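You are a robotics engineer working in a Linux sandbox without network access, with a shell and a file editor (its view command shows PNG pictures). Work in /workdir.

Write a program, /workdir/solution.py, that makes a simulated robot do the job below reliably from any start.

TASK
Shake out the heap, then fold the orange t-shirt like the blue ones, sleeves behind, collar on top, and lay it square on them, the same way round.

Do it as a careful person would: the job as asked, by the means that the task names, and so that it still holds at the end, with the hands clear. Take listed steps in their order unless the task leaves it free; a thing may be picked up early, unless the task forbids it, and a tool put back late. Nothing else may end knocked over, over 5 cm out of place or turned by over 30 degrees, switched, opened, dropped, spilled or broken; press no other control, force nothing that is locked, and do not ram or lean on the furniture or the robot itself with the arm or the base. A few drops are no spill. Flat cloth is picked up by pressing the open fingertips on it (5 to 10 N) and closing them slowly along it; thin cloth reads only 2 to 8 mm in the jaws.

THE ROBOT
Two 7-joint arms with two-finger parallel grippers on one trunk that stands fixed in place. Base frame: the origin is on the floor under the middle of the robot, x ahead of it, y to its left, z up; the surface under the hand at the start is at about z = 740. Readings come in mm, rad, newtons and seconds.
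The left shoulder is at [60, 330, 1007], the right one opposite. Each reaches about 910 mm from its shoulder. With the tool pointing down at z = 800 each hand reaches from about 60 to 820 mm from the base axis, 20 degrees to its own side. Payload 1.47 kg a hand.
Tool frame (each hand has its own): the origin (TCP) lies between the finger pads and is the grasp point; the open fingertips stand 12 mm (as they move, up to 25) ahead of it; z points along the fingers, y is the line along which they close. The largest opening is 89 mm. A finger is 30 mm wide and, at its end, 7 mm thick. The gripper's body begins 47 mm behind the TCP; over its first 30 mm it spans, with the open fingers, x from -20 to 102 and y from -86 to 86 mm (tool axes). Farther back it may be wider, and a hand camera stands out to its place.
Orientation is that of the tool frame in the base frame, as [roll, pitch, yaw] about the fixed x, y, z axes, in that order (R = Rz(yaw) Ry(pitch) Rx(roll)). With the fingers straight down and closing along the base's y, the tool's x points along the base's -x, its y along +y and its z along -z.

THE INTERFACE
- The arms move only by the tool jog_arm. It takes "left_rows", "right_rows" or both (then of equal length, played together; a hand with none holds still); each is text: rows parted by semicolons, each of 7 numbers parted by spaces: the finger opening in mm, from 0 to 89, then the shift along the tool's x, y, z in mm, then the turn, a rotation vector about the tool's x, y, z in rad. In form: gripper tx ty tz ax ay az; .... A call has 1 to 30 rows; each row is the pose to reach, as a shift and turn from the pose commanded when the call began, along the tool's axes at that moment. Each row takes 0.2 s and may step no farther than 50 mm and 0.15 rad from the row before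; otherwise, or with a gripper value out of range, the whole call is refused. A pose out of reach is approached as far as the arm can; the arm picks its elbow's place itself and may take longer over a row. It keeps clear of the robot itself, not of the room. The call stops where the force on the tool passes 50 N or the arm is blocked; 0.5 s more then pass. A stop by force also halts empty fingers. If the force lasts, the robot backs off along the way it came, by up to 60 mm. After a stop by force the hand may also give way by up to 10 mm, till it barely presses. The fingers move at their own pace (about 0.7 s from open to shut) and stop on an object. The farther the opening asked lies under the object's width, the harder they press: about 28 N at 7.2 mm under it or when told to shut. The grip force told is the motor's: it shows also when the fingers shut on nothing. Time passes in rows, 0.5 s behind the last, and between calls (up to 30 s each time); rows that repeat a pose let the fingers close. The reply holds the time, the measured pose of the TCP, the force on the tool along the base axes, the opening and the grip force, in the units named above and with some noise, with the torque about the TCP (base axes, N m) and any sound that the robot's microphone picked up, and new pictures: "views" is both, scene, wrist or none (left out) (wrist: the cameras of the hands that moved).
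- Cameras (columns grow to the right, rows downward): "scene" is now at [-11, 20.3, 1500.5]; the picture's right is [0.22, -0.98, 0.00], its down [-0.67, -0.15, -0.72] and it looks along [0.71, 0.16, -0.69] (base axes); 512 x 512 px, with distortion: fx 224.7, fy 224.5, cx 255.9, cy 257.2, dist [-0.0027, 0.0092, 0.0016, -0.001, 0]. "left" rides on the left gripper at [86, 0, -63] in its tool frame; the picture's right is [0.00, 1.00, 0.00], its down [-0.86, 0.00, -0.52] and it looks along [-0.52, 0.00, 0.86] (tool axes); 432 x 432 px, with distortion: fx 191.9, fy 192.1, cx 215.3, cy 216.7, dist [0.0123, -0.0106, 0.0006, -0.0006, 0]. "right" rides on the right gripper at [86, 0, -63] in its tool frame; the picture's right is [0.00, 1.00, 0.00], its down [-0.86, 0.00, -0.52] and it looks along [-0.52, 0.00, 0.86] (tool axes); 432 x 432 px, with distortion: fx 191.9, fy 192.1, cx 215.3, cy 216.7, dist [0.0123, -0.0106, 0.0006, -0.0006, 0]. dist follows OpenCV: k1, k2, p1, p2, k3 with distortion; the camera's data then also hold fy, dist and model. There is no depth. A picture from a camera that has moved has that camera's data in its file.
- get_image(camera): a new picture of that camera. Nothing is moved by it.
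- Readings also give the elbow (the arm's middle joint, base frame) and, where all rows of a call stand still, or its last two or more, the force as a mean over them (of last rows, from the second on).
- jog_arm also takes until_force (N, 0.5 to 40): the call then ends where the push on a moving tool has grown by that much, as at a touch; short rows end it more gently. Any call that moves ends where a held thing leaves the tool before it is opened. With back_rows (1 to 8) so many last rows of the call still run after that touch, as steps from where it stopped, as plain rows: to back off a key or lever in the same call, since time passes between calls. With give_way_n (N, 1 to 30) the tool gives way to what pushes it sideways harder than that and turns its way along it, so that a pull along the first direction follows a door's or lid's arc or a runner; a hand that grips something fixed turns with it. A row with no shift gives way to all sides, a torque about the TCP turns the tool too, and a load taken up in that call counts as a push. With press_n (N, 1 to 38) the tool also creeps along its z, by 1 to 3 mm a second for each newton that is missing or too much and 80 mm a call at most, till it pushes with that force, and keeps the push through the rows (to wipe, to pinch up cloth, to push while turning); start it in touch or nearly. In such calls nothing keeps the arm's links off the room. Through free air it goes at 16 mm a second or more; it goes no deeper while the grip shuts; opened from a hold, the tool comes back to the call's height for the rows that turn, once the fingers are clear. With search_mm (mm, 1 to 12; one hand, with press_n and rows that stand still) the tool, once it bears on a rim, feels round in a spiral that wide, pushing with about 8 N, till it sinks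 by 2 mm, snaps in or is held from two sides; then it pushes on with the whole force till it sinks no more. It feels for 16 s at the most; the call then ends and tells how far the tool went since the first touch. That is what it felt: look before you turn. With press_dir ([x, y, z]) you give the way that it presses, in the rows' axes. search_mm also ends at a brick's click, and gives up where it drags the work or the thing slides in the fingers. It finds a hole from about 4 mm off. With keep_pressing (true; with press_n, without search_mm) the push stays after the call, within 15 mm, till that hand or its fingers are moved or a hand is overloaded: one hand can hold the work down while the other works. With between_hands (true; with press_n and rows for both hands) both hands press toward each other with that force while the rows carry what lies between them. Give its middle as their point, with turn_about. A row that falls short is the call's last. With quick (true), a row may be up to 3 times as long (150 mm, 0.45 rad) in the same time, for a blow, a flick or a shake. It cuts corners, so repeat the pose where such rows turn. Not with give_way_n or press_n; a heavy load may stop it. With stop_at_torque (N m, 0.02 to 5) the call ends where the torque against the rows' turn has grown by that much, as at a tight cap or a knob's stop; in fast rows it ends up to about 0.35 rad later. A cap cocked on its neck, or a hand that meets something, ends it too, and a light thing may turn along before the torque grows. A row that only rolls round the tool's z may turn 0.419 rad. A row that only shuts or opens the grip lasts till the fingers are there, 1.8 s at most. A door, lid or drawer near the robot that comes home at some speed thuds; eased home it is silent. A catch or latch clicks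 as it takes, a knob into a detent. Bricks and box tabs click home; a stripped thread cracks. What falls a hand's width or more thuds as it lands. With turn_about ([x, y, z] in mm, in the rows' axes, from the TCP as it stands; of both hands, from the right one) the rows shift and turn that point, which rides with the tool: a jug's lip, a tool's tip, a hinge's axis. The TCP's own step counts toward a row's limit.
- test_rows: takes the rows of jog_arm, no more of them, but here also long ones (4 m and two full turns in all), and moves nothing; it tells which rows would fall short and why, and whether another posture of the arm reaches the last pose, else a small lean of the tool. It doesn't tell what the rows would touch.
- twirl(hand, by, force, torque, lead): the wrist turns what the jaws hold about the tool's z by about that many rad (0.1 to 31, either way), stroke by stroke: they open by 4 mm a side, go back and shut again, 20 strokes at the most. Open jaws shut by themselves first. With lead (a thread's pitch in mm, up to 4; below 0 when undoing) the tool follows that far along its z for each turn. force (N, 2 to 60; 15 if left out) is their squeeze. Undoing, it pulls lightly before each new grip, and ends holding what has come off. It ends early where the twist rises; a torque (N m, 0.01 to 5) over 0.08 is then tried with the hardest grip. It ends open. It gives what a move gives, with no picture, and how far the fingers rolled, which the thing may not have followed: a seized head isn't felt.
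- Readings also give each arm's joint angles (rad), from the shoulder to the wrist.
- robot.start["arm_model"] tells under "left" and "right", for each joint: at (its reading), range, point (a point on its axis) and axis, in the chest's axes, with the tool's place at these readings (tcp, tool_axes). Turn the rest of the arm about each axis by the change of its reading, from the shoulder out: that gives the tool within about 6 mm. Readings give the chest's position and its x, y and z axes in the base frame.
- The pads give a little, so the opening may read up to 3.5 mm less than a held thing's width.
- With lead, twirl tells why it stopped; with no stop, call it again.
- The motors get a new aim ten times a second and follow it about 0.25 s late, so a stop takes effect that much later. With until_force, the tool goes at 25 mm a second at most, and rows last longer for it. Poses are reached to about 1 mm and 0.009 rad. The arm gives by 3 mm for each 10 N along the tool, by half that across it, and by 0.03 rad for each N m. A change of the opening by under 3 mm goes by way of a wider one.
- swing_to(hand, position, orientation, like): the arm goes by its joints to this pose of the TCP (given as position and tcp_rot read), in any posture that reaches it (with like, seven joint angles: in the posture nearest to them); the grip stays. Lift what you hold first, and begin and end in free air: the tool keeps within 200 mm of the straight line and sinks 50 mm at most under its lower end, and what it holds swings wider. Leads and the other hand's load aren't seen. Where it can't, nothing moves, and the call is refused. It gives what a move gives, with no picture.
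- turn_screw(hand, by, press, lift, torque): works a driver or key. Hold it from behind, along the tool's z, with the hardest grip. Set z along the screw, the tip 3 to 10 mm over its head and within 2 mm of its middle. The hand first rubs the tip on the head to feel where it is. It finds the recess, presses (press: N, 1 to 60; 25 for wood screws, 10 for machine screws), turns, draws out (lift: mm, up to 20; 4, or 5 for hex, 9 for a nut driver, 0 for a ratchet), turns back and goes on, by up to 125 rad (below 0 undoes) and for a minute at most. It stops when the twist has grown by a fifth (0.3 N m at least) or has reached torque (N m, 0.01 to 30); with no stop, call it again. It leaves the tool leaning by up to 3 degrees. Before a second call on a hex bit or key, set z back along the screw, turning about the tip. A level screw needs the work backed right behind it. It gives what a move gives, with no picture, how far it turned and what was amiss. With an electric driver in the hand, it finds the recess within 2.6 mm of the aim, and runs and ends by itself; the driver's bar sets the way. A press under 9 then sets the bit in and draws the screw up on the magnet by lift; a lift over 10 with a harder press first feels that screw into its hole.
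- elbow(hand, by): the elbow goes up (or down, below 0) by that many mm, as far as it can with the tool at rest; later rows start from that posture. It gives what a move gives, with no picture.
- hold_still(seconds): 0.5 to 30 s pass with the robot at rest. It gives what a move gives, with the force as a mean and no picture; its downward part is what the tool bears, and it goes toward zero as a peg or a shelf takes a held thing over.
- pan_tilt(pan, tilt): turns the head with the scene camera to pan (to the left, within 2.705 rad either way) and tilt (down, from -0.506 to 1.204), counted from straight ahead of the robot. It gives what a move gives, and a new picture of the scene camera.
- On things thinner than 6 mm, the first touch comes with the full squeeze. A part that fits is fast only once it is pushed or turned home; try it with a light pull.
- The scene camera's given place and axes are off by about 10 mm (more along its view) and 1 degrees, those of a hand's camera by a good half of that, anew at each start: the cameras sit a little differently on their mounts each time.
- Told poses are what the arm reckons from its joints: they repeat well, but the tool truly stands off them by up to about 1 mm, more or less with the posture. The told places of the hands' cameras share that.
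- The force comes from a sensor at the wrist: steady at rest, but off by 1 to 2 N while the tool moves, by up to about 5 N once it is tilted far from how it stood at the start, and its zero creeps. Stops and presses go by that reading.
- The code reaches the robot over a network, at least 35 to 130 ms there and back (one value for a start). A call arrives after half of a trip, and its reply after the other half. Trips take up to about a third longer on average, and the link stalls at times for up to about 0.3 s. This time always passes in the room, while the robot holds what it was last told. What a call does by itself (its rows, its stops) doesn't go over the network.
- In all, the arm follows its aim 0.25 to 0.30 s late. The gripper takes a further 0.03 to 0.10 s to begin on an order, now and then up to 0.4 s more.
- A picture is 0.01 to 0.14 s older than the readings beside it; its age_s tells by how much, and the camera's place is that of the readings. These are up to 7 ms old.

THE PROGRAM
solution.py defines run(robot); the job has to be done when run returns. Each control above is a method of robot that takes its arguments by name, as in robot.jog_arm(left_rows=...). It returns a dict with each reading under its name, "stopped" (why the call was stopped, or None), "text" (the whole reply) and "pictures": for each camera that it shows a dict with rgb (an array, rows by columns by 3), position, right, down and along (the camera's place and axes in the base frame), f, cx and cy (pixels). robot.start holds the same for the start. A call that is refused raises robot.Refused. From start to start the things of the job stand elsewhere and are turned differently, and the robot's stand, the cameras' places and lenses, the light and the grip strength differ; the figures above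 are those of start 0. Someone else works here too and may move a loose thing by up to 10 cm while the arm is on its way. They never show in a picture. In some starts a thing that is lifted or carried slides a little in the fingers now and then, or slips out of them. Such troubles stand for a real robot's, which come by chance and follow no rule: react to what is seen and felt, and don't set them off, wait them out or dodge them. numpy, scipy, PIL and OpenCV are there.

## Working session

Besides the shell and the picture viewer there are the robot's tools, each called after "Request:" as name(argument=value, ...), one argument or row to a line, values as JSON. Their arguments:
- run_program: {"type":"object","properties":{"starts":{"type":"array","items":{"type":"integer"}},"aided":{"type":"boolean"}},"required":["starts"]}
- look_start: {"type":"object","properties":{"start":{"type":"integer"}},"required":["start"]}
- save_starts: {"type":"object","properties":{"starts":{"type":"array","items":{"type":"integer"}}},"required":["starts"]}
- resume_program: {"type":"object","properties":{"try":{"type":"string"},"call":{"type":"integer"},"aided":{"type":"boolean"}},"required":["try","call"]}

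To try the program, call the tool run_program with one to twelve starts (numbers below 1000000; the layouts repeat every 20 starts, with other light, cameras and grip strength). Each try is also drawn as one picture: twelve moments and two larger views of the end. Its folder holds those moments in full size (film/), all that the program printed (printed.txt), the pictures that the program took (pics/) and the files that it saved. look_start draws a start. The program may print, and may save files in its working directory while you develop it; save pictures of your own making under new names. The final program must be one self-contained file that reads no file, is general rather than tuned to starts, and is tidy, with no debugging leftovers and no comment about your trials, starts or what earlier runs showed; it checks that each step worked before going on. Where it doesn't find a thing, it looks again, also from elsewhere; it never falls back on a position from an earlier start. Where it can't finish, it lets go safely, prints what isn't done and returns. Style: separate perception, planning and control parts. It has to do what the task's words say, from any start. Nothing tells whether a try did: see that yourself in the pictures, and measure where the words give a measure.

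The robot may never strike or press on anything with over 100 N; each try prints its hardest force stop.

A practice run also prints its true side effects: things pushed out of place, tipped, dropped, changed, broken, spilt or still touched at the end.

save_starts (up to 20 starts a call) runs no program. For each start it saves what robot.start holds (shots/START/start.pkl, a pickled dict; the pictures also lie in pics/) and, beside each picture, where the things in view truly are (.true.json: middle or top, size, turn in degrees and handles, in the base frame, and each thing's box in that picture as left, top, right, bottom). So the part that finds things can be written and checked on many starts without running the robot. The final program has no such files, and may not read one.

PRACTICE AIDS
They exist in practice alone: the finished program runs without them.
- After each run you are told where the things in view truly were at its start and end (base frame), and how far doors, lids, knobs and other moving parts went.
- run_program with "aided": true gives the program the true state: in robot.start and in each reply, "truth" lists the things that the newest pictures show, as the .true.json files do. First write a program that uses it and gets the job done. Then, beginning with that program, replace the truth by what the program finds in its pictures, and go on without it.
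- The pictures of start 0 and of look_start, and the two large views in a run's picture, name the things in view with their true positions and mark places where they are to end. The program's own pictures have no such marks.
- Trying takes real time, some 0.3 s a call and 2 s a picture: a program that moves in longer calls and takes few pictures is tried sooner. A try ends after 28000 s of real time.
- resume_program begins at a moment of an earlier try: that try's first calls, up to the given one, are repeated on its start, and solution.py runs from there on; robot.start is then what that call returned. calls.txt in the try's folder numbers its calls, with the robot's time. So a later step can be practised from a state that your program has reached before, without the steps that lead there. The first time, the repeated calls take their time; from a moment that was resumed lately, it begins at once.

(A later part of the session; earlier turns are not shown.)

```bash
cd /workdir && cat src/f_skills.py src/g_plan.py
```

```text
# ---------------------------------------------------------------------------------------
# Control: looking, pinching and letting go
# ---------------------------------------------------------------------------------------

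EMPTY_JAWS = 0.9
PINCH_FORCE = 7
ELBOW_UP = [-0.2, -0.5, 0.0, 2.2, 0.0, 1.4, -0.2]
Grasp = namedtuple('Grasp', 'edge inward depth thickness yaw lean', defaults=(18, 3, None, 0.0))
Grasp.__doc__ = 'A pinch of the last `depth` mm of cloth at `edge`, closing along `inward`.'


class Setback(Exception):
    """A step did not work, and the shirt has to be looked at afresh."""


def closing_yaw(hand, way):
    """The yaw near the middle of the wrist's range at which the jaws close along `way`."""
    yaw = heading(way) - np.pi / 2
    return yaw + np.pi * np.round((SIDE[hand] * (np.pi + 0.3) - yaw) / np.pi)


def level_lean(hand, tip, closing, least=0.0):
    """The least lean that reaches `tip` and keeps both fingertips at one height."""
    way = perp(closing)
    way *= np.sign(-way[1] * SIDE[hand] if least else way @ (tip[:2] - SHOULDERS[hand][:2]))
    for angle in np.arange(least, 0.9, 0.02):
        if stretch(hand, tip, pointing(way * angle)) < 0.99:
            return way * angle
    return None


class Hands:
    """The robot's basic skills with cloth."""

    def __init__(self, robot):
        self.robot, self.arms = robot, Arms(robot)
        self.fixes = {name: np.zeros(6) for name in HANDS + ('scene',)}
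        self.table, self.pan = None, None

    def view(self, name):
        return View(name, self.robot.get_image(camera=name)['pictures'][name], self.fixes[name])

    def glance(self, pan=0.0):
        """A view of the table from the head."""
        if pan != self.pan:
            self.robot.pan_tilt(pan=pan, tilt=0.8)
            self.pan = pan
        return self.view('scene')

    def parked(self, hand):
        return Goal((400, 400 * SIDE[hand], 1050), np.pi * SIDE[hand], 40)

    def park(self, *hands):
        """Take hands out of the way, and bring arms that have wandered back to elbow-up."""
        hands = [hand for hand in hands if distance(self.arms.state[hand][:3], self.parked(hand).tip) > 5]
        if hands:
            self.arms.move({hand: [self.parked(hand)] for hand in hands}, step=120)
        for hand in hands:
            if np.abs(np.array(self.arms.readings[hand + '_joint angles']) - ELBOW_UP).max() > 0.7:
                self.arms.swing(hand, self.parked(hand), ELBOW_UP)

    def calibrate(self):
        views = []
        for (x, y, z), yaw, lean in (((430, 350, 1060), 0.5, 0), ((400, 400, 900), 1, 0.1),
                                     ((430, 380, 920), 1.5, 0), ((520, 350, 1060), 1, 0.45)):
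            self.arms.move({hand: [Goal((x, y * SIDE[hand], z), yaw * np.pi * SIDE[hand], 89, (lean, 0))]
                            for hand in HANDS}, step=120)
            views += [self.view(hand) for hand in HANDS]
        self.fixes, self.table = calibrate(views + [self.glance()])

    def look(self, centre, height=480, hand=None):
        """The table round `centre`, seen from `height` above it by a hand's camera."""
        hand = hand or ('left' if centre[1] > -40 else 'right')
        tip = (np.clip(centre[0] - 55 - 0.1 * height, 300, 600), centre[1], TABLE_Z + height - 112)
        self.park(*HANDS)
        self.arms.move({hand: [Goal(tip, np.pi * SIDE[hand], 89, (0.35, 0))]}, step=120)
        return self.view(hand)

    def holds(self, hand):
        return EMPTY_JAWS < self.arms.width(hand) < 20

    def carry(self, goals, step=45.0):
        """Move hands that hold the cloth, and make sure that they still do."""
        self.arms.move(goals, step)
        if not all(self.holds(hand) for hand in goals):
            raise Setback('the cloth slipped out of the fingers')

    def pinch(self, grasps):
        """Pinch until each hand has cloth, deeper after a miss; returns the points that are held."""
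        held = {}
        for deeper in (0, 9, 18):
            grasps = {hand: grasp._replace(depth=grasp.depth + min(deeper, 9))
                      for hand, grasp in grasps.items() if hand not in held}
            for hand, edge in self.pinch_once(grasps).items():
                if self.holds(hand):
                    held[hand] = edge + grasps[hand].inward * grasps[hand].depth
            if all(hand in held for hand in grasps):
                return held
        raise Setback('the fingers did not get the cloth')

    def pinch_once(self, grasps, floor=TABLE_Z, margin=14):
        """Pinch up the cloth's edge, with the outer finger sweeping in along the bare table."""
        poses = {}
        for hand, grasp in grasps.items():
            lean = level_lean(hand, at(grasp.edge + grasp.inward * 10, floor), grasp.inward, grasp.lean)
            if lean is None:
                raise Setback('the cloth is out of reach')
            yaw = closing_yaw(hand, grasp.inward) if grasp.yaw is None else grasp.yaw
            poses[hand] = yaw, lean, grasp.depth + margin + 7

        def goal(hand, edge, height, shut=0.0):
            grasp, (yaw, lean, opening) = grasps[hand], poses[hand]
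            sine = np.sin(np.linalg.norm(lean))
            opening *= 1 - shut
            xy = edge + grasp.inward * (grasp.depth - opening / 2) + unit(lean) * min(25 * sine, 10)
            return Goal(at(xy, floor + 15 * sine + height), yaw, opening, lean)

        if not self.arms.move({hand: [goal(hand, grasp.edge, 60)] for hand, grasp in grasps.items()}, step=100):
            raise Setback('the hand could not get over the cloth')
        edges = {}
        for hand, grasp in grasps.items():
            close_up = TopView([self.view(hand)], floor + grasp.thickness)
            edges[hand] = close_up.edge(grasp.edge, -grasp.inward)
            if edges[hand] is None:
                raise Setback('the cloth is not where it was')
        self.arms.move({hand: [goal(hand, edges[hand], 20), goal(hand, edges[hand], grasp.thickness)]
                        for hand, grasp in grasps.items()}, step=40)
        strokes = (0, 0.04, 0.28, 0.52, 0.76, 0.92, 1)
        self.arms.move({hand: [goal(hand, edges[hand], grasp.thickness, shut) for shut in strokes]
                        for hand, grasp in grasps.items()}, press_n=PINCH_FORCE)
        return edges

    def let_go(self, away, opening=22, slide=30):
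        """Open a little and draw each hand out level, which strokes the pinched edge flat."""
        goals = {}
        for hand, way in away.items():
            tip, lean = self.arms.state[hand][:3], self.arms.state[hand][4:]
            goals[hand] = [Goal(tip + at(way * along, up), None, opening, lean)
                           for along, up in ((2, 1), (4, 2), (slide / 2, 2), (slide, 3), (slide + 10, 45))]
        self.arms.move(goals, step=45)

    def turn_over(self, moves, rise=0.3, tilt=0.55):
        """Carry pinched edges over in an arc; `moves` has each hand's end point and yaw."""
        goals = {}
        for hand, (end, yaw) in moves.items():
            start = self.arms.state[hand]
            chord = end - start[:3]
            goals[hand] = []
            for angle in np.linspace(0, np.pi, 6)[1:]:
                share = (1 - np.cos(angle)) / 2
                height = rise * np.linalg.norm(chord) * np.sin(angle) + 10 * (share < 1)
                lean = start[4:] * (1 - share) - unit(chord[:2]) * tilt * share
                goals[hand].append(Goal(start[:3] + chord * share + [0, 0, height],
                                        start[3] + (yaw - start[3]) * share, None, lean))
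        self.carry(goals, step=35)

    def open(self):
        """Let go of whatever is held, and lift the hands off it."""
        goals = {}
        for hand in HANDS:
            tip, lean = self.arms.state[hand][:3], self.arms.state[hand][4:]
            goals[hand] = [Goal(grip=40)] * 2 + [Goal(at(tip, max(tip[2], TABLE_Z + 160)), lean=lean)]
        self.arms.move(goals, step=60)


class Span:
    """Both hands, holding the cloth between them."""

    def __init__(self, hands):
        self.hands, self.arms = hands, hands.arms
        left, right = (self.arms.state[hand][:3] for hand in HANDS)
        self.middle, self.width = (left + right) / 2, distance(left[:2], right[:2])
        self.angle = heading(left - right) - np.pi / 2
        self.yaws = {hand: self.arms.state[hand][3] - self.angle for hand in HANDS}

    def goals(self, stations):
        """Each station has the (x, y, z) of the middle and the way that the span faces."""
        return {hand: [Goal(at((x, y) + perp(direction(angle)) * SIDE[hand] * self.width / 2, z),
                            SIDE[hand] * np.clip(SIDE[hand] * (self.yaws[hand] + angle), 0.2, 5.0))
                       for x, y, z, angle in stations] for hand in HANDS}

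    def go(self, *stations, step=45.0):
        way = []
        for station in stations:
            legs = int(abs(station[3] - self.angle) / 0.4) + 1
            way += list(np.linspace(np.r_[self.middle, self.angle], station, legs + 1)[1:])
            self.middle, self.angle = np.array(station[:3], float), station[3]
        self.hands.carry(self.goals(way), step)

    def tighten(self, widest, slack):
        """Part the hands until the cloth is taut, then ease it by `slack`."""
        self.width = widest
        self.arms.move(self.goals([(*self.middle, self.angle)]), step=6, until_force=3)
        self.width = distance(*(self.arms.tip(hand) for hand in HANDS)) - slack

    def shake(self):
        high = (*self.middle, self.angle)
        low = (*(self.middle + [25, 0, -70]), self.angle)
        self.go(high, low, high, low, high, high, high, step=100)


# ---------------------------------------------------------------------------------------
# Planning
# ---------------------------------------------------------------------------------------

HEM_GRIP = 16                   # a hem is held this far in from its corners
CREASE = 94                     # the sides are turned over about this line
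PACKET_GRIP = 26                # so much of the packet's fold goes into the jaws


def yaw_near(way, wanted):
    """The yaw nearest to `wanted` at which the jaws close along `way`."""
    yaw = heading(way) - np.pi / 2
    return yaw + np.pi * np.round((wanted - yaw) / np.pi)


def tip_grasp(top, tip, depth=22):
    """A pinch at a point that stands out from the cloth."""
    inward = unit(top.points[distance(top.points, tip) < 55].mean(0) - tip)
    return Grasp(tip, inward, depth, 5)


def can_pinch(hand, grasp, table):
    x, y = grasp.edge - grasp.inward * 25
    return (table[0] + 5 < x and table[2] < y < table[3]
            and level_lean(hand, at(grasp.edge, TABLE_Z), grasp.inward) is not None)


def plan_heap_grasp(top, table, skip):
    """The hand and pinch for the heap's most outstanding tip, passing over `skip` of them."""
    tips = top.outline[np.argsort(-distance(top.outline, top.points.mean(0)))]
    choices = []
    while len(tips):
        grasp = tip_grasp(top, tips[0])
        choices += [(hand, grasp) for hand in HANDS if can_pinch(hand, grasp, table)][:1]
        tips = tips[distance(tips, tips[0]) > 50]
    if not choices:
        raise Setback('the shirt is out of reach')
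    return choices[skip % len(choices)]


def left_first(points, facing=0.0):
    return sorted(points, key=lambda point: -point @ perp(direction(facing)))


def plan_cuff_grasps(top, cuffs):
    return {hand: tip_grasp(top, cuff) for hand, cuff in zip(HANDS, left_first(cuffs))}


def plan_hem_grasps(top, corners, facing, yaws):
    """Pinches just inside both corners of the hem, for a span that faces that way."""
    left, right = left_first(corners, facing)
    along = unit(left - right)
    inward = perp(along) * np.sign(perp(along) @ (top.points.mean(0) - left))
    return {hand: Grasp(corner - SIDE[hand] * along * HEM_GRIP, inward, yaw=yaw_near(inward, yaw))
            for hand, corner, yaw in zip(HANDS, (left, right), yaws)}


def plan_cuff_fold(frame, cuff, side):
    """The pinch on a cuff that takes the whole side of the half-folded shirt with it."""
    upper, lower = (frame.world(corner * [side, 1]) for corner in cuff)
    along = unit(lower - upper)
    return Grasp(upper + along * 28, perp(along) * -np.sign(perp(along) @ frame.u * side))


def plan_packet_grasps(top, packet):
    """Pinches at both ends of the packet's fold, where the folded sides lie on it."""
    frame = packet.frame
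    local = frame.local(top.points)
    right, left = np.percentile(local[local[:, 1] > packet.length - 50, 0], [0.5, 99.5])
    return {hand: Grasp(frame.world((u, packet.length)), -frame.v, PACKET_GRIP, 8, yaw + frame.angle, 0.25)
            for hand, u, yaw in zip(HANDS, (left - 24, right + 24), (0.5 * np.pi, -1.5 * np.pi))}
```

```bash
cd /workdir && cat src/h_task.py; cat dev/hooks.py; cat dev/e20.py; cat dev/go.sh
```

```text
# ---------------------------------------------------------------------------------------
# The job
# ---------------------------------------------------------------------------------------

class Job:
    def __init__(self, robot):
        self.hands = Hands(robot)
        self.arms = self.hands.arms
        self.lane = 100.0
        self.heaps = 0

    def prepare(self):
        """Calibrate, and choose a lane on the table that is clear of the pile."""
        if self.hands.table is None:
            self.hands.calibrate()
        self.hands.park(*HANDS)
        self.lane = max(100.0, self.spot_pile()[:, 1].max() + 300)

    def spot_pile(self):
        for pan in (0.0, -0.5, 0.5):
            rgb, seen = rectify(self.hands.glance(pan), TABLE_Z + 35)
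            blue = MAP_XY[largest_blob(ndimage.binary_opening(is_blue(rgb) & seen, iterations=2))]
            if len(blue) * CELL ** 2 > 15000:
                return blue
        raise Setback('the pile is nowhere to be seen')

    def measure_pile(self):
        middle = self.spot_pile().mean(0)
        views = [self.hands.look(middle + [0, aside], 440, 'right') for aside in (-90, 90)]
        height = pile_height(views)
        piles = [] if height is None else [find_pile(view, height) for view in views]
        if not piles or None in piles:
            raise Setback('the pile is not wholly in view')
        ends = [np.mean([pile.frame.world((0, v * pile.length)) for pile in piles], 0) for v in (0, 1)]
        return Pile(Frame(ends[0], heading(ends[1] - ends[0])), np.mean([pile.width for pile in piles]),
                    distance(*ends), height)

    def survey(self):
        """Find the shirt with the head's camera, then look at it from above."""
        self.hands.park(*HANDS)
        for pan in (0.0, -0.5, 0.5):
            scene = self.hands.glance(pan)
            top = TopView([scene])
            if top.area > 8000:
                return TopView([self.hands.look((top.points.min(0) + top.points.max(0)) / 2), scene])
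        raise Setback('the shirt is nowhere to be seen')

    # -- shaking out --------------------------------------------------------------------

    def shake_and_trail(self, hand, low):
        """Shake the shirt by one point, then draw it out to the left with its lowest point trailing."""
        high = Goal((500, 0, TABLE_Z + 630), SIDE[hand] * np.pi)
        tip = self.arms.state[hand][:3]
        self.hands.carry({hand: [Goal(tip + [0, 0, 130]), high]}, step=80)
        dip = Goal(np.add(high.tip, [0, 0, -95]))
        self.hands.carry({hand: [dip, high, dip, high, dip] + [high] * 4}, step=100)
        self.hands.carry({hand: [Goal((500, 610 - low, TABLE_Z + low))]})

    def pinch_trailing_end(self, hand):
        scene = self.hands.glance()
        rough = TopView([scene]).extreme(np.array([0, -1.0]))
        self.arms.move({hand: [Goal(at(rough - [40, 20], TABLE_Z + 190), SIDE[hand] * np.pi, 60, (0.25, 0))]},
                       step=120)
        top = TopView([self.hands.view(hand)])
        self.hands.pinch({hand: tip_grasp(top, top.extreme(np.array([0, -1.0]), rough, 120))})

    def shake_out_heap(self, top):
        """Go from lowest point to lowest point, to two corners that are far apart."""
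        hand, grasp = plan_heap_grasp(top, self.hands.table, self.heaps)
        self.heaps += 1
        self.hands.park(OTHER[hand])
        self.hands.pinch({hand: grasp})
        self.shake_and_trail(hand, 200 if hand == 'left' else 330)
        self.hands.open()
        self.hands.park(*HANDS)
        self.pinch_trailing_end('left')
        self.shake_and_trail('left', 250)
        self.pinch_trailing_end('right')
        span = Span(self.hands)
        span.width = 380
        span.go((470, self.lane + 40, 1150, 0), step=60)
        self.shake_and_lay(span)

    def shake_and_lay(self, span):
        span.tighten(580, 15)
        span.shake()
        y = span.middle[1]
        span.go((295, y, 1160, 0), (295, y, 1160, 0), (660, y, 795, 0), (750, y, 780, 0))
        self.hands.open()

    def shake_by_cuffs(self, top, cuffs):
        self.hands.pinch(plan_cuff_grasps(top, cuffs))
        span = Span(self.hands)
        span.width = min(span.width - 30, 410)
        span.go((*span.middle[:2], TABLE_Z + 120, span.angle), (470, self.lane + 40, 1190, 0), step=60)
        self.shake_and_lay(span)

    def hang_by_hem(self, grasps):
        self.hands.pinch(grasps)
        span = Span(self.hands)
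        span.width = min(span.width, 300) - 10
        span.go((*span.middle[:2], TABLE_Z + 200, span.angle), (500, self.lane, 1260, 0), step=60)
        span.tighten(365, 38)
        span.shake()
        return span

    def change_hands(self, span):
        """Put the hem down pointing away from the robot, and take each corner with the other hand."""
        turned = np.pi / 2
        span.go((545, 160, 1230, turned), (545, 160, TABLE_Z + 235, turned), (545, -40, TABLE_Z + 22, turned))
        corners = [self.arms.state[hand][:2].copy() for hand in HANDS]
        self.hands.let_go({hand: np.array([0, -1.0]) for hand in HANDS})
        self.hands.open()
        top = TopView([self.hands.look((545, 0), 400)])
        corners = [top.extreme(np.array([way, -1.0]), corner) for way, corner in zip((-1, 1), corners)]
        self.hands.park(*HANDS)
        return self.hang_by_hem(plan_hem_grasps(top, corners, -turned, (np.pi, -np.pi)))

    def lay_face_down(self, top, hems):
        """Lay the shirt out by its hem, which stays in the hands; returns its frame."""
        span = self.hang_by_hem(plan_hem_grasps(top, hems, 0, (0.5 * np.pi, -1.5 * np.pi)))
        changed = False
        for _ in range(4):
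            if not changed and shows_print(TopView([self.hands.glance()], TABLE_Z + 150)):
                span, changed = self.change_hands(span), True
            span.go(*[(x, self.lane, z, 0) for x, z in
                      ((350, 1260), (350, 1260), (390, 1200), (770, 830), (840, 800))])
            top = TopView([self.hands.glance()])
            frame, score = fit_outline(top.cloth, SHIRT, [0], MAP_XY[..., 0] < 720)
            note('laid', frame.origin, frame.angle, score, top.print.sum(), span.width)
            if score > 0.9 and not shows_print(top) and all(find_cuff(top, frame, side) for side in (1, -1)):
                border = frame.local(top.outline)
                return Frame(frame.world((0, np.percentile(border[abs(border[:, 0]) < 70, 1], 4))), frame.angle)
            span.go((600, self.lane, 1050, 0), (500, self.lane, 1260, 0), step=60)
            span.shake()
        raise Setback('the shirt does not lie flat')

    def spread(self):
        for _ in range(4):
            top = self.survey()
            lie = recognise(top)
            note('lie', lie, top.area)
            self.hands.park(*HANDS)
            if lie.score < 0.72:
                self.shake_out_heap(top)
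            elif lie.hems is None:
                self.shake_by_cuffs(top, lie.cuffs)
            else:
                return self.lay_face_down(top, lie.hems)
        raise Setback('the shirt does not shake out')

    # -- folding ------------------------------------------------------------------------

    def fold_in_half(self, frame):
        half = Span(self.hands).width / 2
        self.hands.turn_over({hand: (at(frame.world((SIDE[hand] * half, 28)), TABLE_Z + 18),
                                     self.arms.state[hand][3] + frame.angle) for hand in HANDS}, tilt=0.24)
        self.hands.let_go({hand: -frame.v for hand in HANDS}, opening=18)
        self.hands.open()
        top = TopView([self.hands.look(frame.world((0, 120)), 380)])
        frame, score = fit_outline(top.cloth, HALF_FOLDED, [frame.angle])
        note('half', frame.origin, frame.angle, score)
        if score < 0.88:
            raise Setback('the fold in half is askew')
        return frame, top

    def fold_side(self, hand, frame, top):
        side = SIDE[hand]
        cuff = find_cuff(top, frame, side)
        if cuff is None:
            raise Setback('a sleeve is tucked away')
        grasp = plan_cuff_fold(frame, cuff, side)
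        self.hands.park(OTHER[hand])
        held = frame.local(self.hands.pinch({hand: grasp})[hand])
        outward = 2 * (grasp.inward @ frame.u) * frame.u - grasp.inward
        end = at(frame.world((2 * side * CREASE - held[0], held[1])), TABLE_Z + 28)
        yaw = self.arms.state[hand][3] + wrap(heading(outward) - heading(grasp.inward))
        self.hands.turn_over({hand: (end, yaw)}, rise=0.35, tilt=0.5)
        self.hands.let_go({hand: outward}, opening=18)
        self.hands.open()

    def fold(self, frame):
        frame, top = self.fold_in_half(frame)
        self.fold_side('left', frame, top)
        self.fold_side('right', frame, TopView([self.hands.look(frame.world((0, 120)), 380, 'right')]))
        return frame

    # -- stacking -----------------------------------------------------------------------

    def stack(self, frame):
        """Hang the packet by its fold and lay it on the pile, collar first, which turns it face up."""
        pile = self.measure_pile()
        top = TopView([self.hands.look(frame.world((0, 120)), 380)], TABLE_Z + 12)
        packet = find_packet(top, frame.angle)
        note('pile', pile.frame.origin, pile.frame.angle, pile[1:], 'packet', packet.frame.origin, packet.frame.angle, packet[1:])
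        grasps = plan_packet_grasps(top, packet)
        across = {hand: packet.frame.local(grasp.edge)[0] for hand, grasp in grasps.items()}
        self.hands.park(*HANDS)

        def goals(frame, stations):
            return {hand: [Goal(at(frame.world((across[hand], v)), z),
                                grasps[hand].yaw + wrap(frame.angle - packet.frame.angle), None,
                                frame.v * lean - frame.u * SIDE[hand] * 0.25)
                           for v, z, lean in stations] for hand in HANDS}

        self.arms.move({hand: [Goal(at(grasp.edge + packet.frame.u * SIDE[hand] * 60, 950), grasp.yaw, 50,
                                    (0, -SIDE[hand] * 0.25))] for hand, grasp in grasps.items()}, step=120)
        self.hands.pinch(grasps)
        held, half = packet.length - PACKET_GRIP, packet.length / 2
        hang = held + 5
        self.hands.carry(goals(packet.frame, [(held - back, TABLE_Z + up, 0) for back, up in
                                              ((10, 40), (90, 150), (170, hang), (190, hang + 70))]), step=35)
        target = Frame(pile.frame.world((0, pile.length / 2 + 6)), pile.frame.angle + np.pi)
        self.hands.carry(goals(target, [(half + 5, pile.top + hang + up, 0) for up in (30, 28, 26)]), step=35)
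        self.hands.carry(goals(target, [(v, pile.top + up, lean) for v, up, lean in (
            (half, hang + 3, 0), (half - 0.45 * hang, 0.62 * hang, 0),
            (PACKET_GRIP - half + 25, 45, 0.2), (PACKET_GRIP - half, 24, 0.28))]), step=25)
        self.hands.let_go({hand: -target.v for hand in HANDS}, opening=30, slide=40)
        self.hands.open()
        top = TopView([self.hands.look(target.origin, 400, 'right')], pile.top + 14)
        laid = find_packet(top, pile.frame.angle)
        note('final', pile.frame.local(laid.frame.world([(0, 0), (0, laid.length)])), wrap(laid.frame.angle - pile.frame.angle), laid[1:], top.print.sum())
        self.hands.park(*HANDS)

    def put_down(self):
        """Lower whatever is still held onto the table, and let go of it."""
        held = [hand for hand in HANDS if self.hands.holds(hand) and self.arms.tip(hand)[2] > TABLE_Z + 130]
        if held:
            shift = (550, self.lane) - np.mean([self.arms.state[hand][:2] for hand in held], 0)
            self.arms.move({hand: [Goal(at(self.arms.state[hand][:2] + shift, z))
                                   for z in (self.arms.state[hand][2], TABLE_Z + 100)] for hand in held})
        self.hands.open()


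def do_job(job, attempts):
    for _ in range(attempts):
        try:
            job.prepare()
            job.stack(job.fold(job.spread()))
            return
        except Setback as setback:
            print(f'Setback: {setback}.')
            note('SETBACK', setback)
            job.put_down()
    job.hands.park(*HANDS)
    print('Not done: the orange t-shirt is not folded on the pile.')


import pickle, time, os, builtins
def log(*a):
    with open('log.txt','a') as f: builtins.print(*a,file=f)
np.set_printoptions(suppress=True,precision=1,linewidth=200)
STD=('time_s','left_','right_','chest','head','left joints','right joints','truth')
class Spy:
    def __init__(s,r): s.r=r; s.start=r.start; s.Refused=r.Refused; s.n=0; s.t0=time.time(); s.hands=None; s.tee=None; s.truth=None
    def __getattr__(s,name):
        f=getattr(s.r,name)
        def call(**k):
            rep=f(**k); s.n+=1
            import sys
            fr=sys._getframe(1);st=[]
            while fr and len(st)<4:
                if fr.f_code.co_name not in('move','view','glance','carry','<listcomp>','<dictcomp>'): st.append(fr.f_code.co_name)
                if fr.f_code.co_name=='run': break
                fr=fr.f_back
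            if name=='get_image':
                c=k['camera'];s.truth=rep.get('truth')
                pickle.dump(dict(rep['pictures'][c],name=c,truth=rep.get('truth'),fix=s.hands.fixes[c] if s.hands else np.zeros(6),tag='/'.join(st)),open(f'{s.n:03d}_{c}.pkl','wb'))
                t=[t for t in rep.get('truth') or [] if 'orange' in t['name']]
                s.tee=t[0] if t else s.tee
                log(s.n,'pic',c,'/'.join(st[:3]),*([t[0]['own_corners'],t[0]['neck'],t[0]['lies_open']] if t else []))
            elif 'left_position' in rep:
                def tip(h): return np.round(np.array(rep[h+'_position'])+Rotation.from_euler('xyz',rep[h+'_tcp_rot']).apply([0,0,25])).astype(int).tolist()
                log(s.n,f"[{time.time()-s.t0:.0f}s sim {rep['time_s']:.1f}]",'/'.join(st[:3]),*[f"{h[0]}:{tip(h)} w{rep[h+'_width']} F{rep[h+'_ft_force']} j{np.array(rep[h+'_joint angles'])}" for h in HANDS if name!='jog_arm' or h+'_rows' in k],*[x[:140] for x in rep['text'].split('\n') if not x.startswith(STD)])
            else: log(s.n,name,rep['text'][:400])
            return rep
        return call
def dev_hands(robot,cached=True):
    spy=Spy(robot);hands=Hands(spy);spy.hands=hands
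    pic=robot.get_image(camera='scene')['pictures']['scene'];spy.n+=1
    fn=f"/workdir/dev/cal/{pic['f']:.2f}_{pic['cx']:.2f}.pkl"
    if cached and os.path.exists(fn): hands.fixes,hands.table=pickle.load(open(fn,'rb'))
    else:
        hands.calibrate()
        try: pickle.dump((hands.fixes,hands.table),open(fn,'wb'))
        except Exception as e: log('nosave',e)
    log('cal',hands.table,{k:np.r_[v[:3]*1000,v[3:]] for k,v in hands.fixes.items()})
    return hands
def note(*a): log('NOTE',*[round(float(x),3) if isinstance(x,float) else x for x in a])
def dev_job(robot,cached=True):
    job=Job(robot);job.hands=dev_hands(robot,cached);job.arms=job.hands.arms
    return job
def lay_face_down(self, top, hems):
    span = self.hang_by_hem(plan_hem_grasps(top, hems, 0, (0.5 * np.pi, -1.5 * np.pi)))
    swapped=shows_print(TopView([self.hands.glance()], TABLE_Z + 150))
    if swapped: span = self.change_hands(span)
    w=span.width;L=self.lane
    std=((350, 1260), (350, 1260), (390, 1200), (770, 830), (840, 800))
    V=[('std',0,std,45),('slack',-18,std,45),('quick',0,std,110),('edge',0,((275,1260),(275,1130),(275,1130),(330,1120),(690,810),(840,790)),45),
       ('flat',0,((330, 1260), (330, 1260), (440, 1190), (840, 880), (840, 800)),45)]
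    k=int(self.hands.robot.start['pictures']['scene']['f']*100)%len(V)
    for i in range(len(V)):
        name,dw,way,step=V[(k+i)%len(V)]
        span.width=w+dw
        if step>45:
            span.go(*[(x,L,z,0) for x,z in way[:2]]);span.go(*[(x,L,z,0) for x,z in way[2:]],step=step)
        else: span.go(*[(x,L,z,0) for x,z in way])
        top = TopView([self.hands.glance()])
        frame, score = fit_outline(top.cloth, SHIRT, [0], MAP_XY[..., 0] < 720)
        note('laid',self.hands.robot.n,name,'swapped' if swapped else 'first',i,score,span.width)
        if score<0.7: break
        span.go((600, L, 1050, 0), (480, L, 1260, 0), step=60)
    raise Setback('end')
Job.lay_face_down=lay_face_down
def run(robot):
    do_job(dev_job(robot),1)
cd /workdir; cat src/*.py dev/hooks.py dev/$1.py > solution.py; python3 -m pyflakes solution.py 2>/dev/null | head; python3 -c "import solution"; date
```

```bash
cd /workdir && for d in runs/021_*; do echo $d; grep NOTE $d/log.txt | cut -c1-150; done; cat dev/tv.py; cat dev/lg.sh
```

```text
runs/021_start112
NOTE lie Lie(score=0, hems=None, cuffs=None) 32060.0
NOTE lie Lie(score=np.float64(0.8356037372512659), hems=[array([784. , -99.6]), array([516.7, 151. ])], cuffs=None) 100700.0
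NOTE SETBACK the cloth is out of reach
runs/021_start113
NOTE lie Lie(score=0, hems=None, cuffs=None) 31196.0
NOTE lie Lie(score=np.float64(0.8371314359902969), hems=[array([757. , 393.5]), array([525.6, 272. ])], cuffs=None) 98816.0
NOTE SETBACK the hand could not get over the cloth
runs/021_start114
NOTE lie Lie(score=0, hems=None, cuffs=None) 31840.0
NOTE lie Lie(score=np.float64(0.9061540946535294), hems=[array([787. , 415.5]), array([492.7, 246. ])], cuffs=None) 119256.0
NOTE SETBACK the hand could not get over the cloth
runs/021_start115
NOTE lie Lie(score=0, hems=None, cuffs=None) 31824.0
NOTE lie Lie(score=np.float64(0.883768890090943), hems=[array([763. , 425.3]), array([494.4, 226. ])], cuffs=None) 106900.0
NOTE laid 69 std first 0 0.908 309.362
NOTE laid 72 slack first 1 0.918 291.362
NOTE laid 76 quick first 2 0.925 309.362
NOTE laid 79 edge first 3 0.921 309.362
NOTE laid 82 flat first 4 0.923 309.362
NOTE SETBACK end
runs/021_start116
NOTE lie Lie(score=0, hems=None, cuffs=None) 32780.0
NOTE lie Lie(score=np.float64(0.7535751142562288), hems=[array([763. , 423.3]), array([534.4, 279. ])], cuffs=None) 84848.0
NOTE SETBACK the hand could not get over the cloth
runs/021_start117
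NOTE lie Lie(score=0, hems=None, cuffs=None) 32696.0
NOTE lie Lie(score=np.float64(0.9255223180456825), hems=[array([763., 446.]), array([496.2, 205.2])], cuffs=None) 107664.0
NOTE laid 85 std swapped 0 0.824 328.697
NOTE laid 88 slack swapped 1 0.827 310.697
NOTE laid 92 quick swapped 2 0.83 328.697
NOTE laid 95 edge swapped 3 0.82 328.697
NOTE laid 98 flat swapped 4 0.831 328.697
NOTE SETBACK end
runs/021_start118
NOTE lie Lie(score=0, hems=None, cuffs=None) 31680.0
NOTE lie Lie(score=np.float64(0.9080362569699533), hems=[array([432.8, -21.6]), array([446.8, 321.2])], cuffs=None) 143792.0
NOTE laid 83 std swapped 0 0.915 317.089
NOTE laid 86 slack swapped 1 0.913 299.089
NOTE laid 90 quick swapped 2 0.916 317.089
NOTE laid 93 edge swapped 3 0.924 317.089
NOTE laid 96 flat swapped 4 0.919 317.089
NOTE SETBACK end
runs/021_start119
NOTE lie Lie(score=0, hems=None, cuffs=None) 31400.0
NOTE lie Lie(score=np.float64(0.8572449526532071), hems=[array([764.5, 401.5]), array([538.7, 142.7])], cuffs=None) 102212.0
NOTE SETBACK the cloth slipped out of the fingers
runs/021_start120
NOTE lie Lie(score=0, hems=None, cuffs=None) 33036.0
NOTE lie Lie(score=np.float64(0.8597874196362226), hems=None, cuffs=[array([ 759., -133.]), array([513.4, 334. ])]) 112136.0
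NOTE lie Lie(score=np.float64(0.8627804487179487), hems=[array([460. , -40.5]), array([459. , 310.5])], cuffs=None) 133692.0
NOTE laid 84 flat first 0 0.803 327.445
NOTE laid 87 std first 1 0.842 327.445
NOTE laid 90 slack first 2 0.842 309.445
NOTE laid 94 quick first 3 0.931 327.445
NOTE laid 97 edge first 4 0.933 327.445
NOTE SETBACK end
runs/021_start122
NOTE lie Lie(score=0, hems=None, cuffs=None) 32372.0
NOTE lie Lie(score=np.float64(0.8897830870795347), hems=None, cuffs=[array([ 781.8, -142.5]), array([470.5, 285. ])]) 121988.0
NOTE lie Lie(score=np.float64(0.9047808342608787), hems=[array([410.4, -17.2]), array([410. , 330.5])], cuffs=None) 142432.0
NOTE laid 84 std first 0 0.911 321.294
NOTE laid 87 slack first 1 0.905 303.294
NOTE laid 91 quick first 2 0.948 321.294
NOTE laid 94 edge first 3 0.936 321.294
NOTE laid 97 flat first 4 0.929 321.294
NOTE SETBACK end
runs/021_start126
NOTE lie Lie(score=0, hems=None, cuffs=None) 32180.0
NOTE lie Lie(score=np.float64(0.8587180380849783), hems=None, cuffs=[array([ 759., -139.]), array([492., 312.])]) 116476.0
NOTE lie Lie(score=np.float64(0.872225028580544), hems=[array([440.8, -41.6]), array([438.8, 313.2])], cuffs=None) 136556.0
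NOTE laid 83 std first 0 0.935 319.394
NOTE laid 86 slack first 1 0.911 301.394
NOTE laid 90 quick first 2 0.924 319.394
NOTE laid 93 edge first 3 0.932 319.394
NOTE laid 96 flat first 4 0.927 319.394
NOTE SETBACK end
runs/021_start131
NOTE lie Lie(score=0, hems=None, cuffs=None) 31992.0
NOTE lie Lie(score=np.float64(0.8633377135348226), hems=[array([755. , 409.5]), array([492. , 225.3])], cuffs=None) 109972.0
NOTE laid 89 std swapped 0 0.798 328.922
NOTE laid 92 slack swapped 1 0.816 310.922
NOTE laid 96 quick swapped 2 0.846 328.922
NOTE laid 99 edge swapped 3 0.826 328.922
NOTE laid 102 flat swapped 4 0.818 328.922
NOTE SETBACK end
# tv.py cols scale files... ; env BOX, Z, TAG (filter), RAW=size, FIT=1
from core import *
box=eval(os.environ.get('BOX','250,900,-220,430'));z=float(os.environ.get('Z',744));ims=[]
for f in sys.argv[3:]:
    v=load(f)
    if not any(v.tag.startswith(t) for t in os.environ.get('TAG','').split(',')): continue
    lab=f.split('runs/')[-1][:-4].replace('start','')
    if os.environ.get('RAW'):
        n=int(os.environ['RAW']);im=cv2.resize(v.rgb,(n,n),interpolation=cv2.INTER_CUBIC);cv2.putText(im,lab,(4,14),0,0.42,(255,255,0));ims.append(im);continue
    b=box
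    if os.environ.get('AUTO'):
        t=TopView([v],z);m=(t.points.max(0)+t.points.min(0))/2 if t.area else (550,100);r=float(os.environ['AUTO']);b=(m[0]-r,m[0]+r,m[1]-r,m[1]+r)
    c=Canvas(v,b,float(sys.argv[2]),z,lab);c.truth(v)
    if os.environ.get('FIT'):
        t=TopView([v],z);c.poly(t.outline,(0,0,0));fr,s=fit_outline(t.cloth,SHIRT,np.arange(0,6.28,0.17));c.poly(fr.world(SHIRT));print(lab,fr.origin,round(fr.angle,2),round(s,3),t.print.sum())
    ims.append(c.im)
sheet(ims,int(sys.argv[1]))
# compact log
cut -c1-400 $1/log.txt | grep -v -E '^cal|pic |park/|look/' | sed -E 's/\[[0-9]+s sim//; s/ +/ /g; s/\/run//' | if [ -z "$J" ]; then sed -E 's/ j\[[^]]*\]//g'; else cat; fi | if [ -z "$F" ]; then sed -E 's/ F\[[^]]*\]//g'; else cat; fi | cut -c1-230
```

```bash
cd /workdir/dev && f=""; for s in 115 118 120 122 126 117; do for n in $(grep 'NOTE laid' ../runs/021_start$s/log.txt | awk '{print $3}'); do f="$f ../runs/021_start$s/$(printf %03d $n)_scene.pkl"; done; done; BOX=240,820,-170,430 python3 tv.py 5 2.1 $f; cat core.py
```

```text
import glob,pickle,sys,os
exec(''.join(open(f).read() for f in sorted(glob.glob('/workdir/src/*.py'))))
np.set_printoptions(suppress=True,precision=1,linewidth=200)
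def load(f):
    p=pickle.load(open(f,'rb'));name=p.get('name') or ('scene' if len(p['rgb'])==512 else 'left')
    v=View(name,p,p.get('fix',np.zeros(6)));v.truth=p.get('truth') or [];v.tag=p.get('tag','');return v
class Canvas:
    def __init__(s,v,box,scale,z=744,label=''):
        s.box,s.s=box,scale;x0,x1,y0,y1=box
        X,Y=np.meshgrid(np.arange(x1,x0,-scale),np.arange(y1,y0,-scale),indexing='ij')
        uv=v.project(np.dstack([X,Y,X*0+z])).astype(np.float32)
        s.im=cv2.remap(v.rgb,uv[...,0],uv[...,1],cv2.INTER_CUBIC)
        for x in range(0,1200,100):
            r=int((x1-x)/scale);cv2.line(s.im,(0,r),(6,r),(255,255,0));cv2.putText(s.im,str(x),(8,r+4),0,0.35,(255,255,0))
        for y in range(-800,800,100):
            c=int((y1-y)/scale);cv2.line(s.im,(c,0),(c,6),(255,255,0));cv2.putText(s.im,str(y),(c-12,18),0,0.35,(255,255,0))
        cv2.putText(s.im,label,(40,s.im.shape[0]-6),0,0.42,(255,255,255))
    def px(s,P): P=np.atleast_2d(P);return np.c_[(s.box[3]-P[:,1])/s.s,(s.box[1]-P[:,0])/s.s].round().astype(np.int32)
    def poly(s,P,c=(255,255,255)):
        if len(P): cv2.polylines(s.im,[s.px(P)],True,c,1)
    def dot(s,p,t='',c=(0,255,255)):
        q=tuple(int(a) for a in s.px(np.asarray(p)[:2])[0]);cv2.circle(s.im,q,2,c,-1);cv2.putText(s.im,t,(q[0]+4,q[1]),0,0.4,c)
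    def truth(s,v):
        for t in v.truth:
            if 'orange' in t['name']:
                for q,n in zip(t['own_corners']+[t['neck']],['h','h','c','c','n']): s.dot(q,n)
def sheet(ims,cols,out='/workdir/pics/a.png'):
    H=max(i.shape[0] for i in ims);W=max(i.shape[1] for i in ims)
    ims=[cv2.copyMakeBorder(i,0,H-i.shape[0]+1,0,W-i.shape[1]+1,0) for i in ims]
    while len(ims)%cols: ims.append(np.zeros_like(ims[0]))
    cv2.imwrite(out,np.vstack([np.hstack(ims[i:i+cols]) for i in range(0,len(ims),cols)])[...,::-1])
```

View /workdir/pics/a.png

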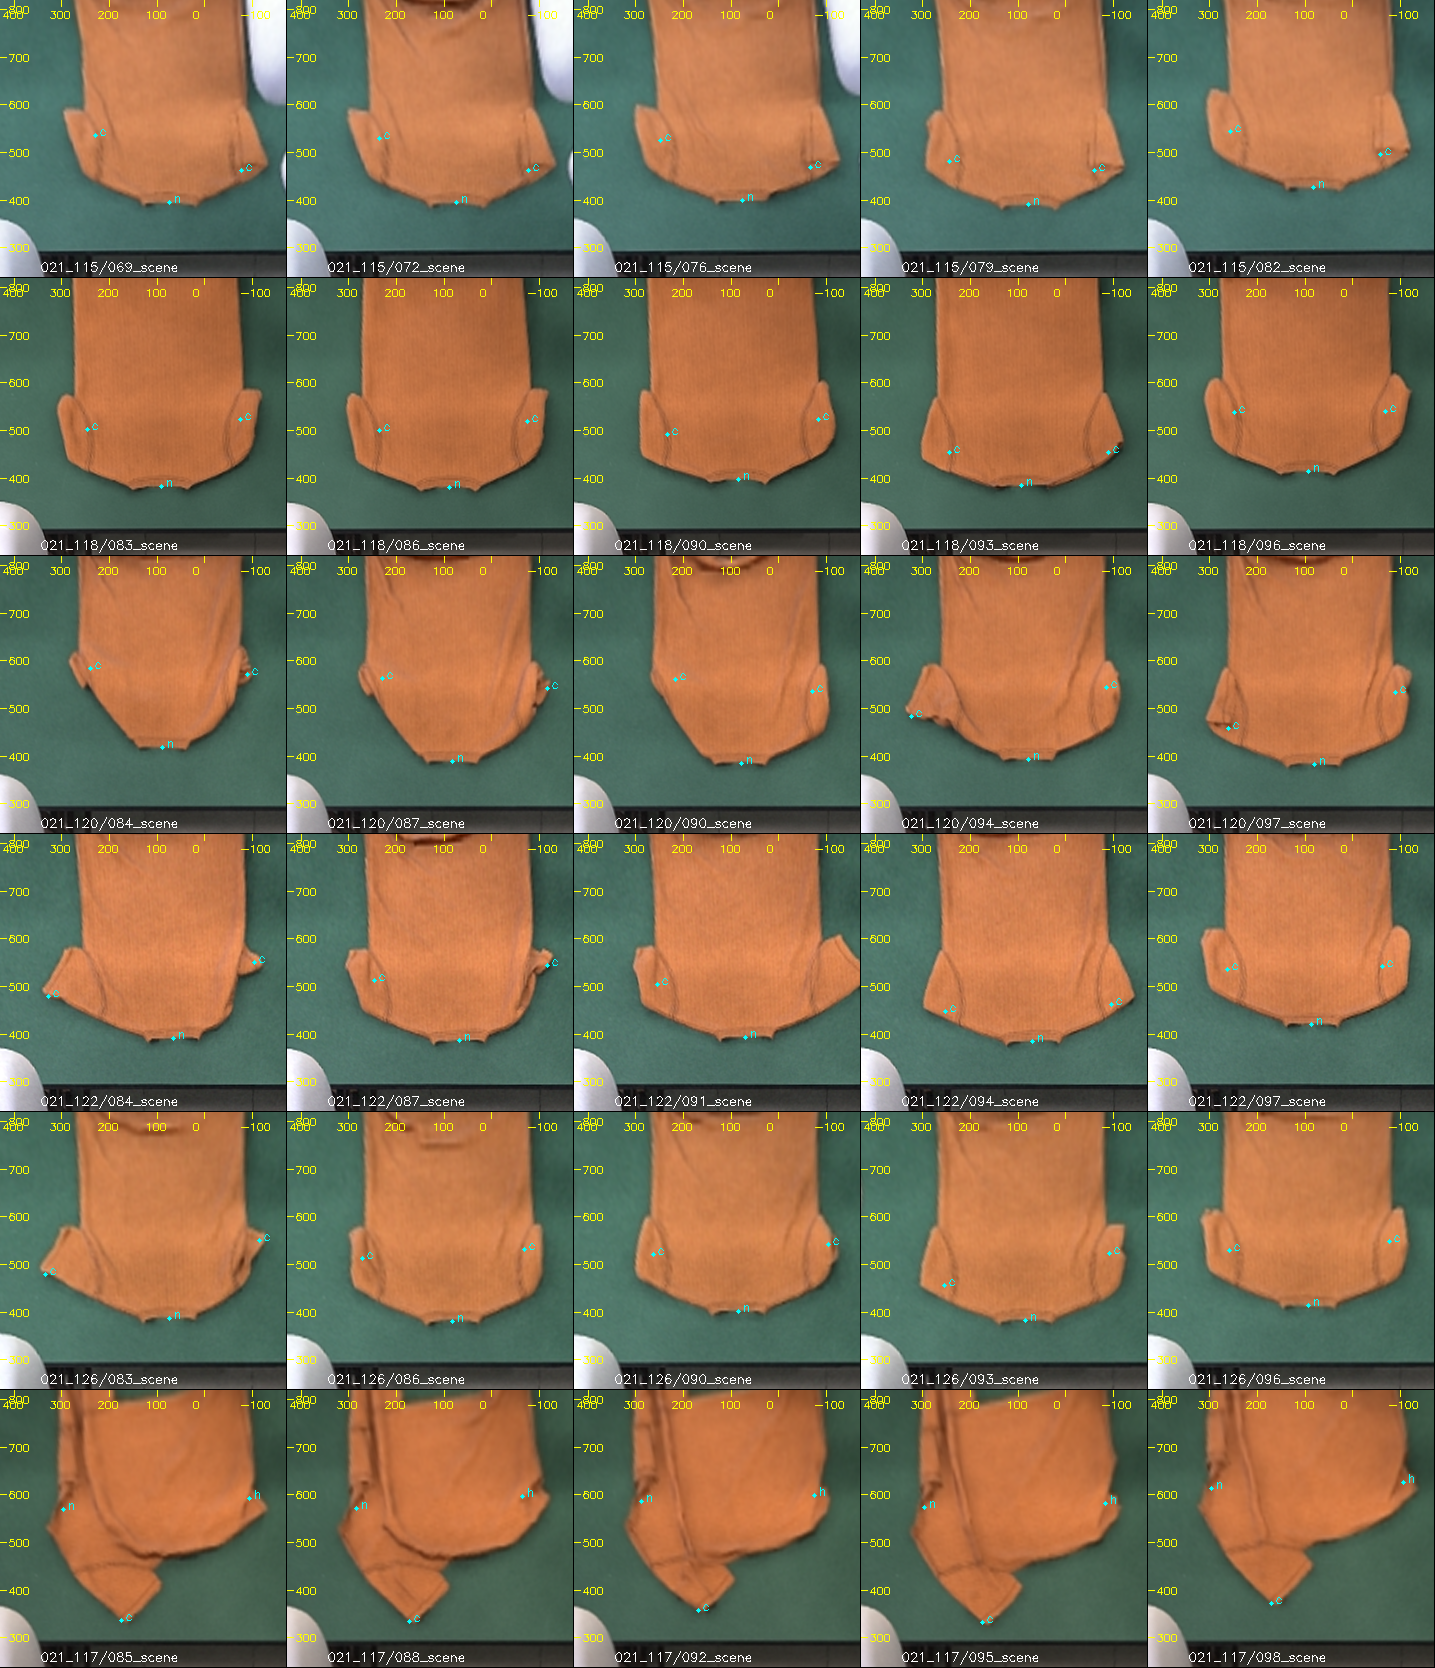

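```bash
cd /workdir/dev && f=""; for s in 112 113 114 115 116 117 118 119 120 122 126 131; do n=$(grep -n 'pic left look/survey\|pic right look/survey' ../runs/021_start$s/log.txt | sed -n 2p | cut -d: -f2 | awk '{printf "%03d_%s", $1, $3}'); f="$f ../runs/021_start$s/$n.pkl"; done; BOX=330,950,-230,500 python3 tv.py 4 2.0 $f;  sh lg.sh ../runs/021_start117 | head -60
```

```text
2 1.6] calibrate/dev_hands/dev_job l:[429, 350, 1060] w88.8 r:[430, -350, 1060] w88.8
5 3.4] calibrate/dev_hands/dev_job l:[400, 400, 900] w88.8 r:[400, -400, 900] w88.8
8 5.1] calibrate/dev_hands/dev_job l:[430, 380, 920] w88.8 r:[431, -381, 920] w88.8
11 6.8] calibrate/dev_hands/dev_job l:[520, 349, 1060] w88.8 r:[520, -350, 1060] w88.8
14 8.0] calibrate/dev_hands/dev_job l:[520, 350, 1060] w88.8 r:[520, -350, 1060] w88.8
NOTE lie Lie(score=0, hems=None, cuffs=None) 32696.0
23 16.4] pinch_once/pinch/shake_out_heap l:[482, 196, 801] w43.3
25 18.5] pinch_once/pinch/shake_out_heap l:[482, 196, 745] w43.3
26 20.9] pinch_once/pinch/shake_out_heap l:[485, 175, 744] w4.1
27 23.4] shake_and_trail/shake_out_heap/spread l:[496, -2, 1368] w2.0
28 26.1] shake_and_trail/shake_out_heap/spread l:[497, -1, 1367] w2.0
29 29.5] shake_and_trail/shake_out_heap/spread l:[496, 409, 939] w2.0
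30 31.1] open/shake_out_heap/spread l:[496, 409, 938] w40.0 r:[400, -400, 1050] w39.6
33 33.6] pinch_trailing_end/shake_out_heap/spread l:[436, -28, 928] w60.1
35 35.6] pinch_once/pinch/pinch_trailing_end l:[469, -9, 799] w43.3
37 37.7] pinch_once/pinch/pinch_trailing_end l:[469, -8, 742] w43.3
38 39.7] pinch_once/pinch/pinch_trailing_end l:[474, 10, 742] w2.4
39 42.9] shake_and_trail/shake_out_heap/spread l:[498, 1, 1366] w2.0
40 46.1] shake_and_trail/shake_out_heap/spread l:[498, 2, 1368] w2.0
41 49.4] shake_and_trail/shake_out_heap/spread l:[497, 362, 989] w2.0
43 51.0] pinch_trailing_end/shake_out_heap/spread r:[526, 36, 929] w59.6
45 53.0] pinch_once/pinch/pinch_trailing_end r:[555, 54, 801] w42.8
47 55.1] pinch_once/pinch/pinch_trailing_end r:[555, 51, 746] w42.8
48 57.0] pinch_once/pinch/pinch_trailing_end r:[553, 71, 745] w4.1
49 59.4] go/shake_out_heap/spread l:[467, 340, 1149] w2.0 r:[467, -42, 1147] w2.0
50 64.5] tighten/shake_and_lay/shake_out_heap l:[467, 438, 1148] w2.4 r:[468, -141, 1147] w2.4 stopped in row 17 (right hand): the force on the tool changed by as much as was asked; the commanded pose now lies on the row's line, a
51 66.5] go/shake/shake_and_lay l:[470, 430, 1150] w2.4 r:[471, -134, 1150] w2.4
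52 71.1] go/shake_and_lay/shake_out_heap l:[751, 431, 782] w2.4 r:[750, -134, 780] w2.4
53 73.1] open/shake_and_lay/shake_out_heap l:[750, 431, 901] w40.5 r:[750, -134, 901] w40.5
NOTE lie Lie(score=np.float64(0.9255223180456825), hems=[array([763., 446.]), array([496.2, 205.2])], cuffs=None) 107664.0
59 83.1] pinch_once/pinch/hang_by_hem l:[753, 439, 802] w39.2 r:[510, 219, 800] w39.2
62 85.3] pinch_once/pinch/hang_by_hem l:[751, 441, 745] w39.2 r:[502, 224, 744] w39.2
63 87.3] pinch_once/pinch/hang_by_hem l:[765, 428, 744] w2.0 r:[515, 212, 742] w2.4
64 91.3] go/hang_by_hem/lay_face_down l:[497, 250, 1256] w2.0 r:[501, -40, 1256] w2.4
65 93.5] tighten/hang_by_hem/lay_face_down l:[498, 287, 1255] w2.0 r:[501, -77, 1256] w2.4
66 96.4] go/shake/hang_by_hem l:[499, 268, 1254] w2.0 r:[500, -57, 1255] w2.4
68 103.9] go/change_hands/lay_face_down l:[383, -39, 763] w2.0 r:[708, -42, 757] w2.0
69 106.3] let_go/change_hands/lay_face_down l:[383, -79, 807] w22.0 r:[708, -82, 802] w22.0
70 108.5] open/change_hands/lay_face_down l:[383, -80, 829] w40.0 r:[708, -82, 848] w40.0 left hand out of reach, approached as far as the arm can: row 3 (row 3: the arm would meet the other arm; short by 25.0 mm and 0.0 rad)
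76 119.0] pinch_once/pinch/hang_by_hem l:[718, -42, 804] w38.8 r:[402, -40, 802] w38.8
79 121.5] pinch_once/pinch/hang_by_hem l:[718, -47, 747] w38.8 r:[401, -46, 745] w38.8
80 123.5] pinch_once/pinch/hang_by_hem l:[722, -30, 745] w3.2 r:[404, -26, 743] w2.8
81 127.2] go/hang_by_hem/change_hands l:[497, 255, 1255] w1.5 r:[501, -39, 1257] w2.4
82 129.3] tighten/hang_by_hem/change_hands l:[500, 290, 1260] w1.5 r:[500, -77, 1258] w2.4
83 131.5] go/shake/hang_by_hem l:[501, 271, 1258] w1.5 r:[502, -59, 1254] w2.4
84 136.6] go/lay_face_down/spread l:[840, 274, 801] w1.5 r:[836, -54, 803] w2.4
NOTE laid 85 std swapped 0 0.824 328.697
86 140.4] go/lay_face_down/spread l:[481, 271, 1260] w1.5 r:[479, -55, 1263] w2.4
87 146.0] go/lay_face_down/spread l:[841, 264, 802] w1.5 r:[837, -44, 803] w2.4
NOTE laid 88 slack swapped 1 0.827 310.697
89 149.8] go/lay_face_down/spread l:[481, 263, 1260] w1.5 r:[478, -46, 1263] w2.4
90 152.0] go/lay_face_down/spread l:[350, 271, 1261] w1.5 r:[348, -54, 1263] w2.4
91 154.8] go/lay_face_down/spread l:[840, 274, 802] w1.5 r:[837, -54, 804] w2.4
NOTE laid 92 quick swapped 2 0.83 328.697
93 158.7] go/lay_face_down/spread l:[481, 272, 1260] w1.5 r:[478, -54, 1264] w2.4
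94 165.6] go/lay_face_down/spread l:[841, 273, 791] w1.5 r:[837, -53, 794] w2.4
NOTE laid 95 edge swapped 3 0.82 328.697
96 169.3] go/lay_face_down/spread l:[481, 272, 1261] w1.5 r:[479, -55, 1263] w2.4
97 175.2] go/lay_face_down/spread l:[841, 274, 802] w1.5 r:[838, -54, 805] w2.4
NOTE laid 98 flat swapped 4 0.831 328.697
```

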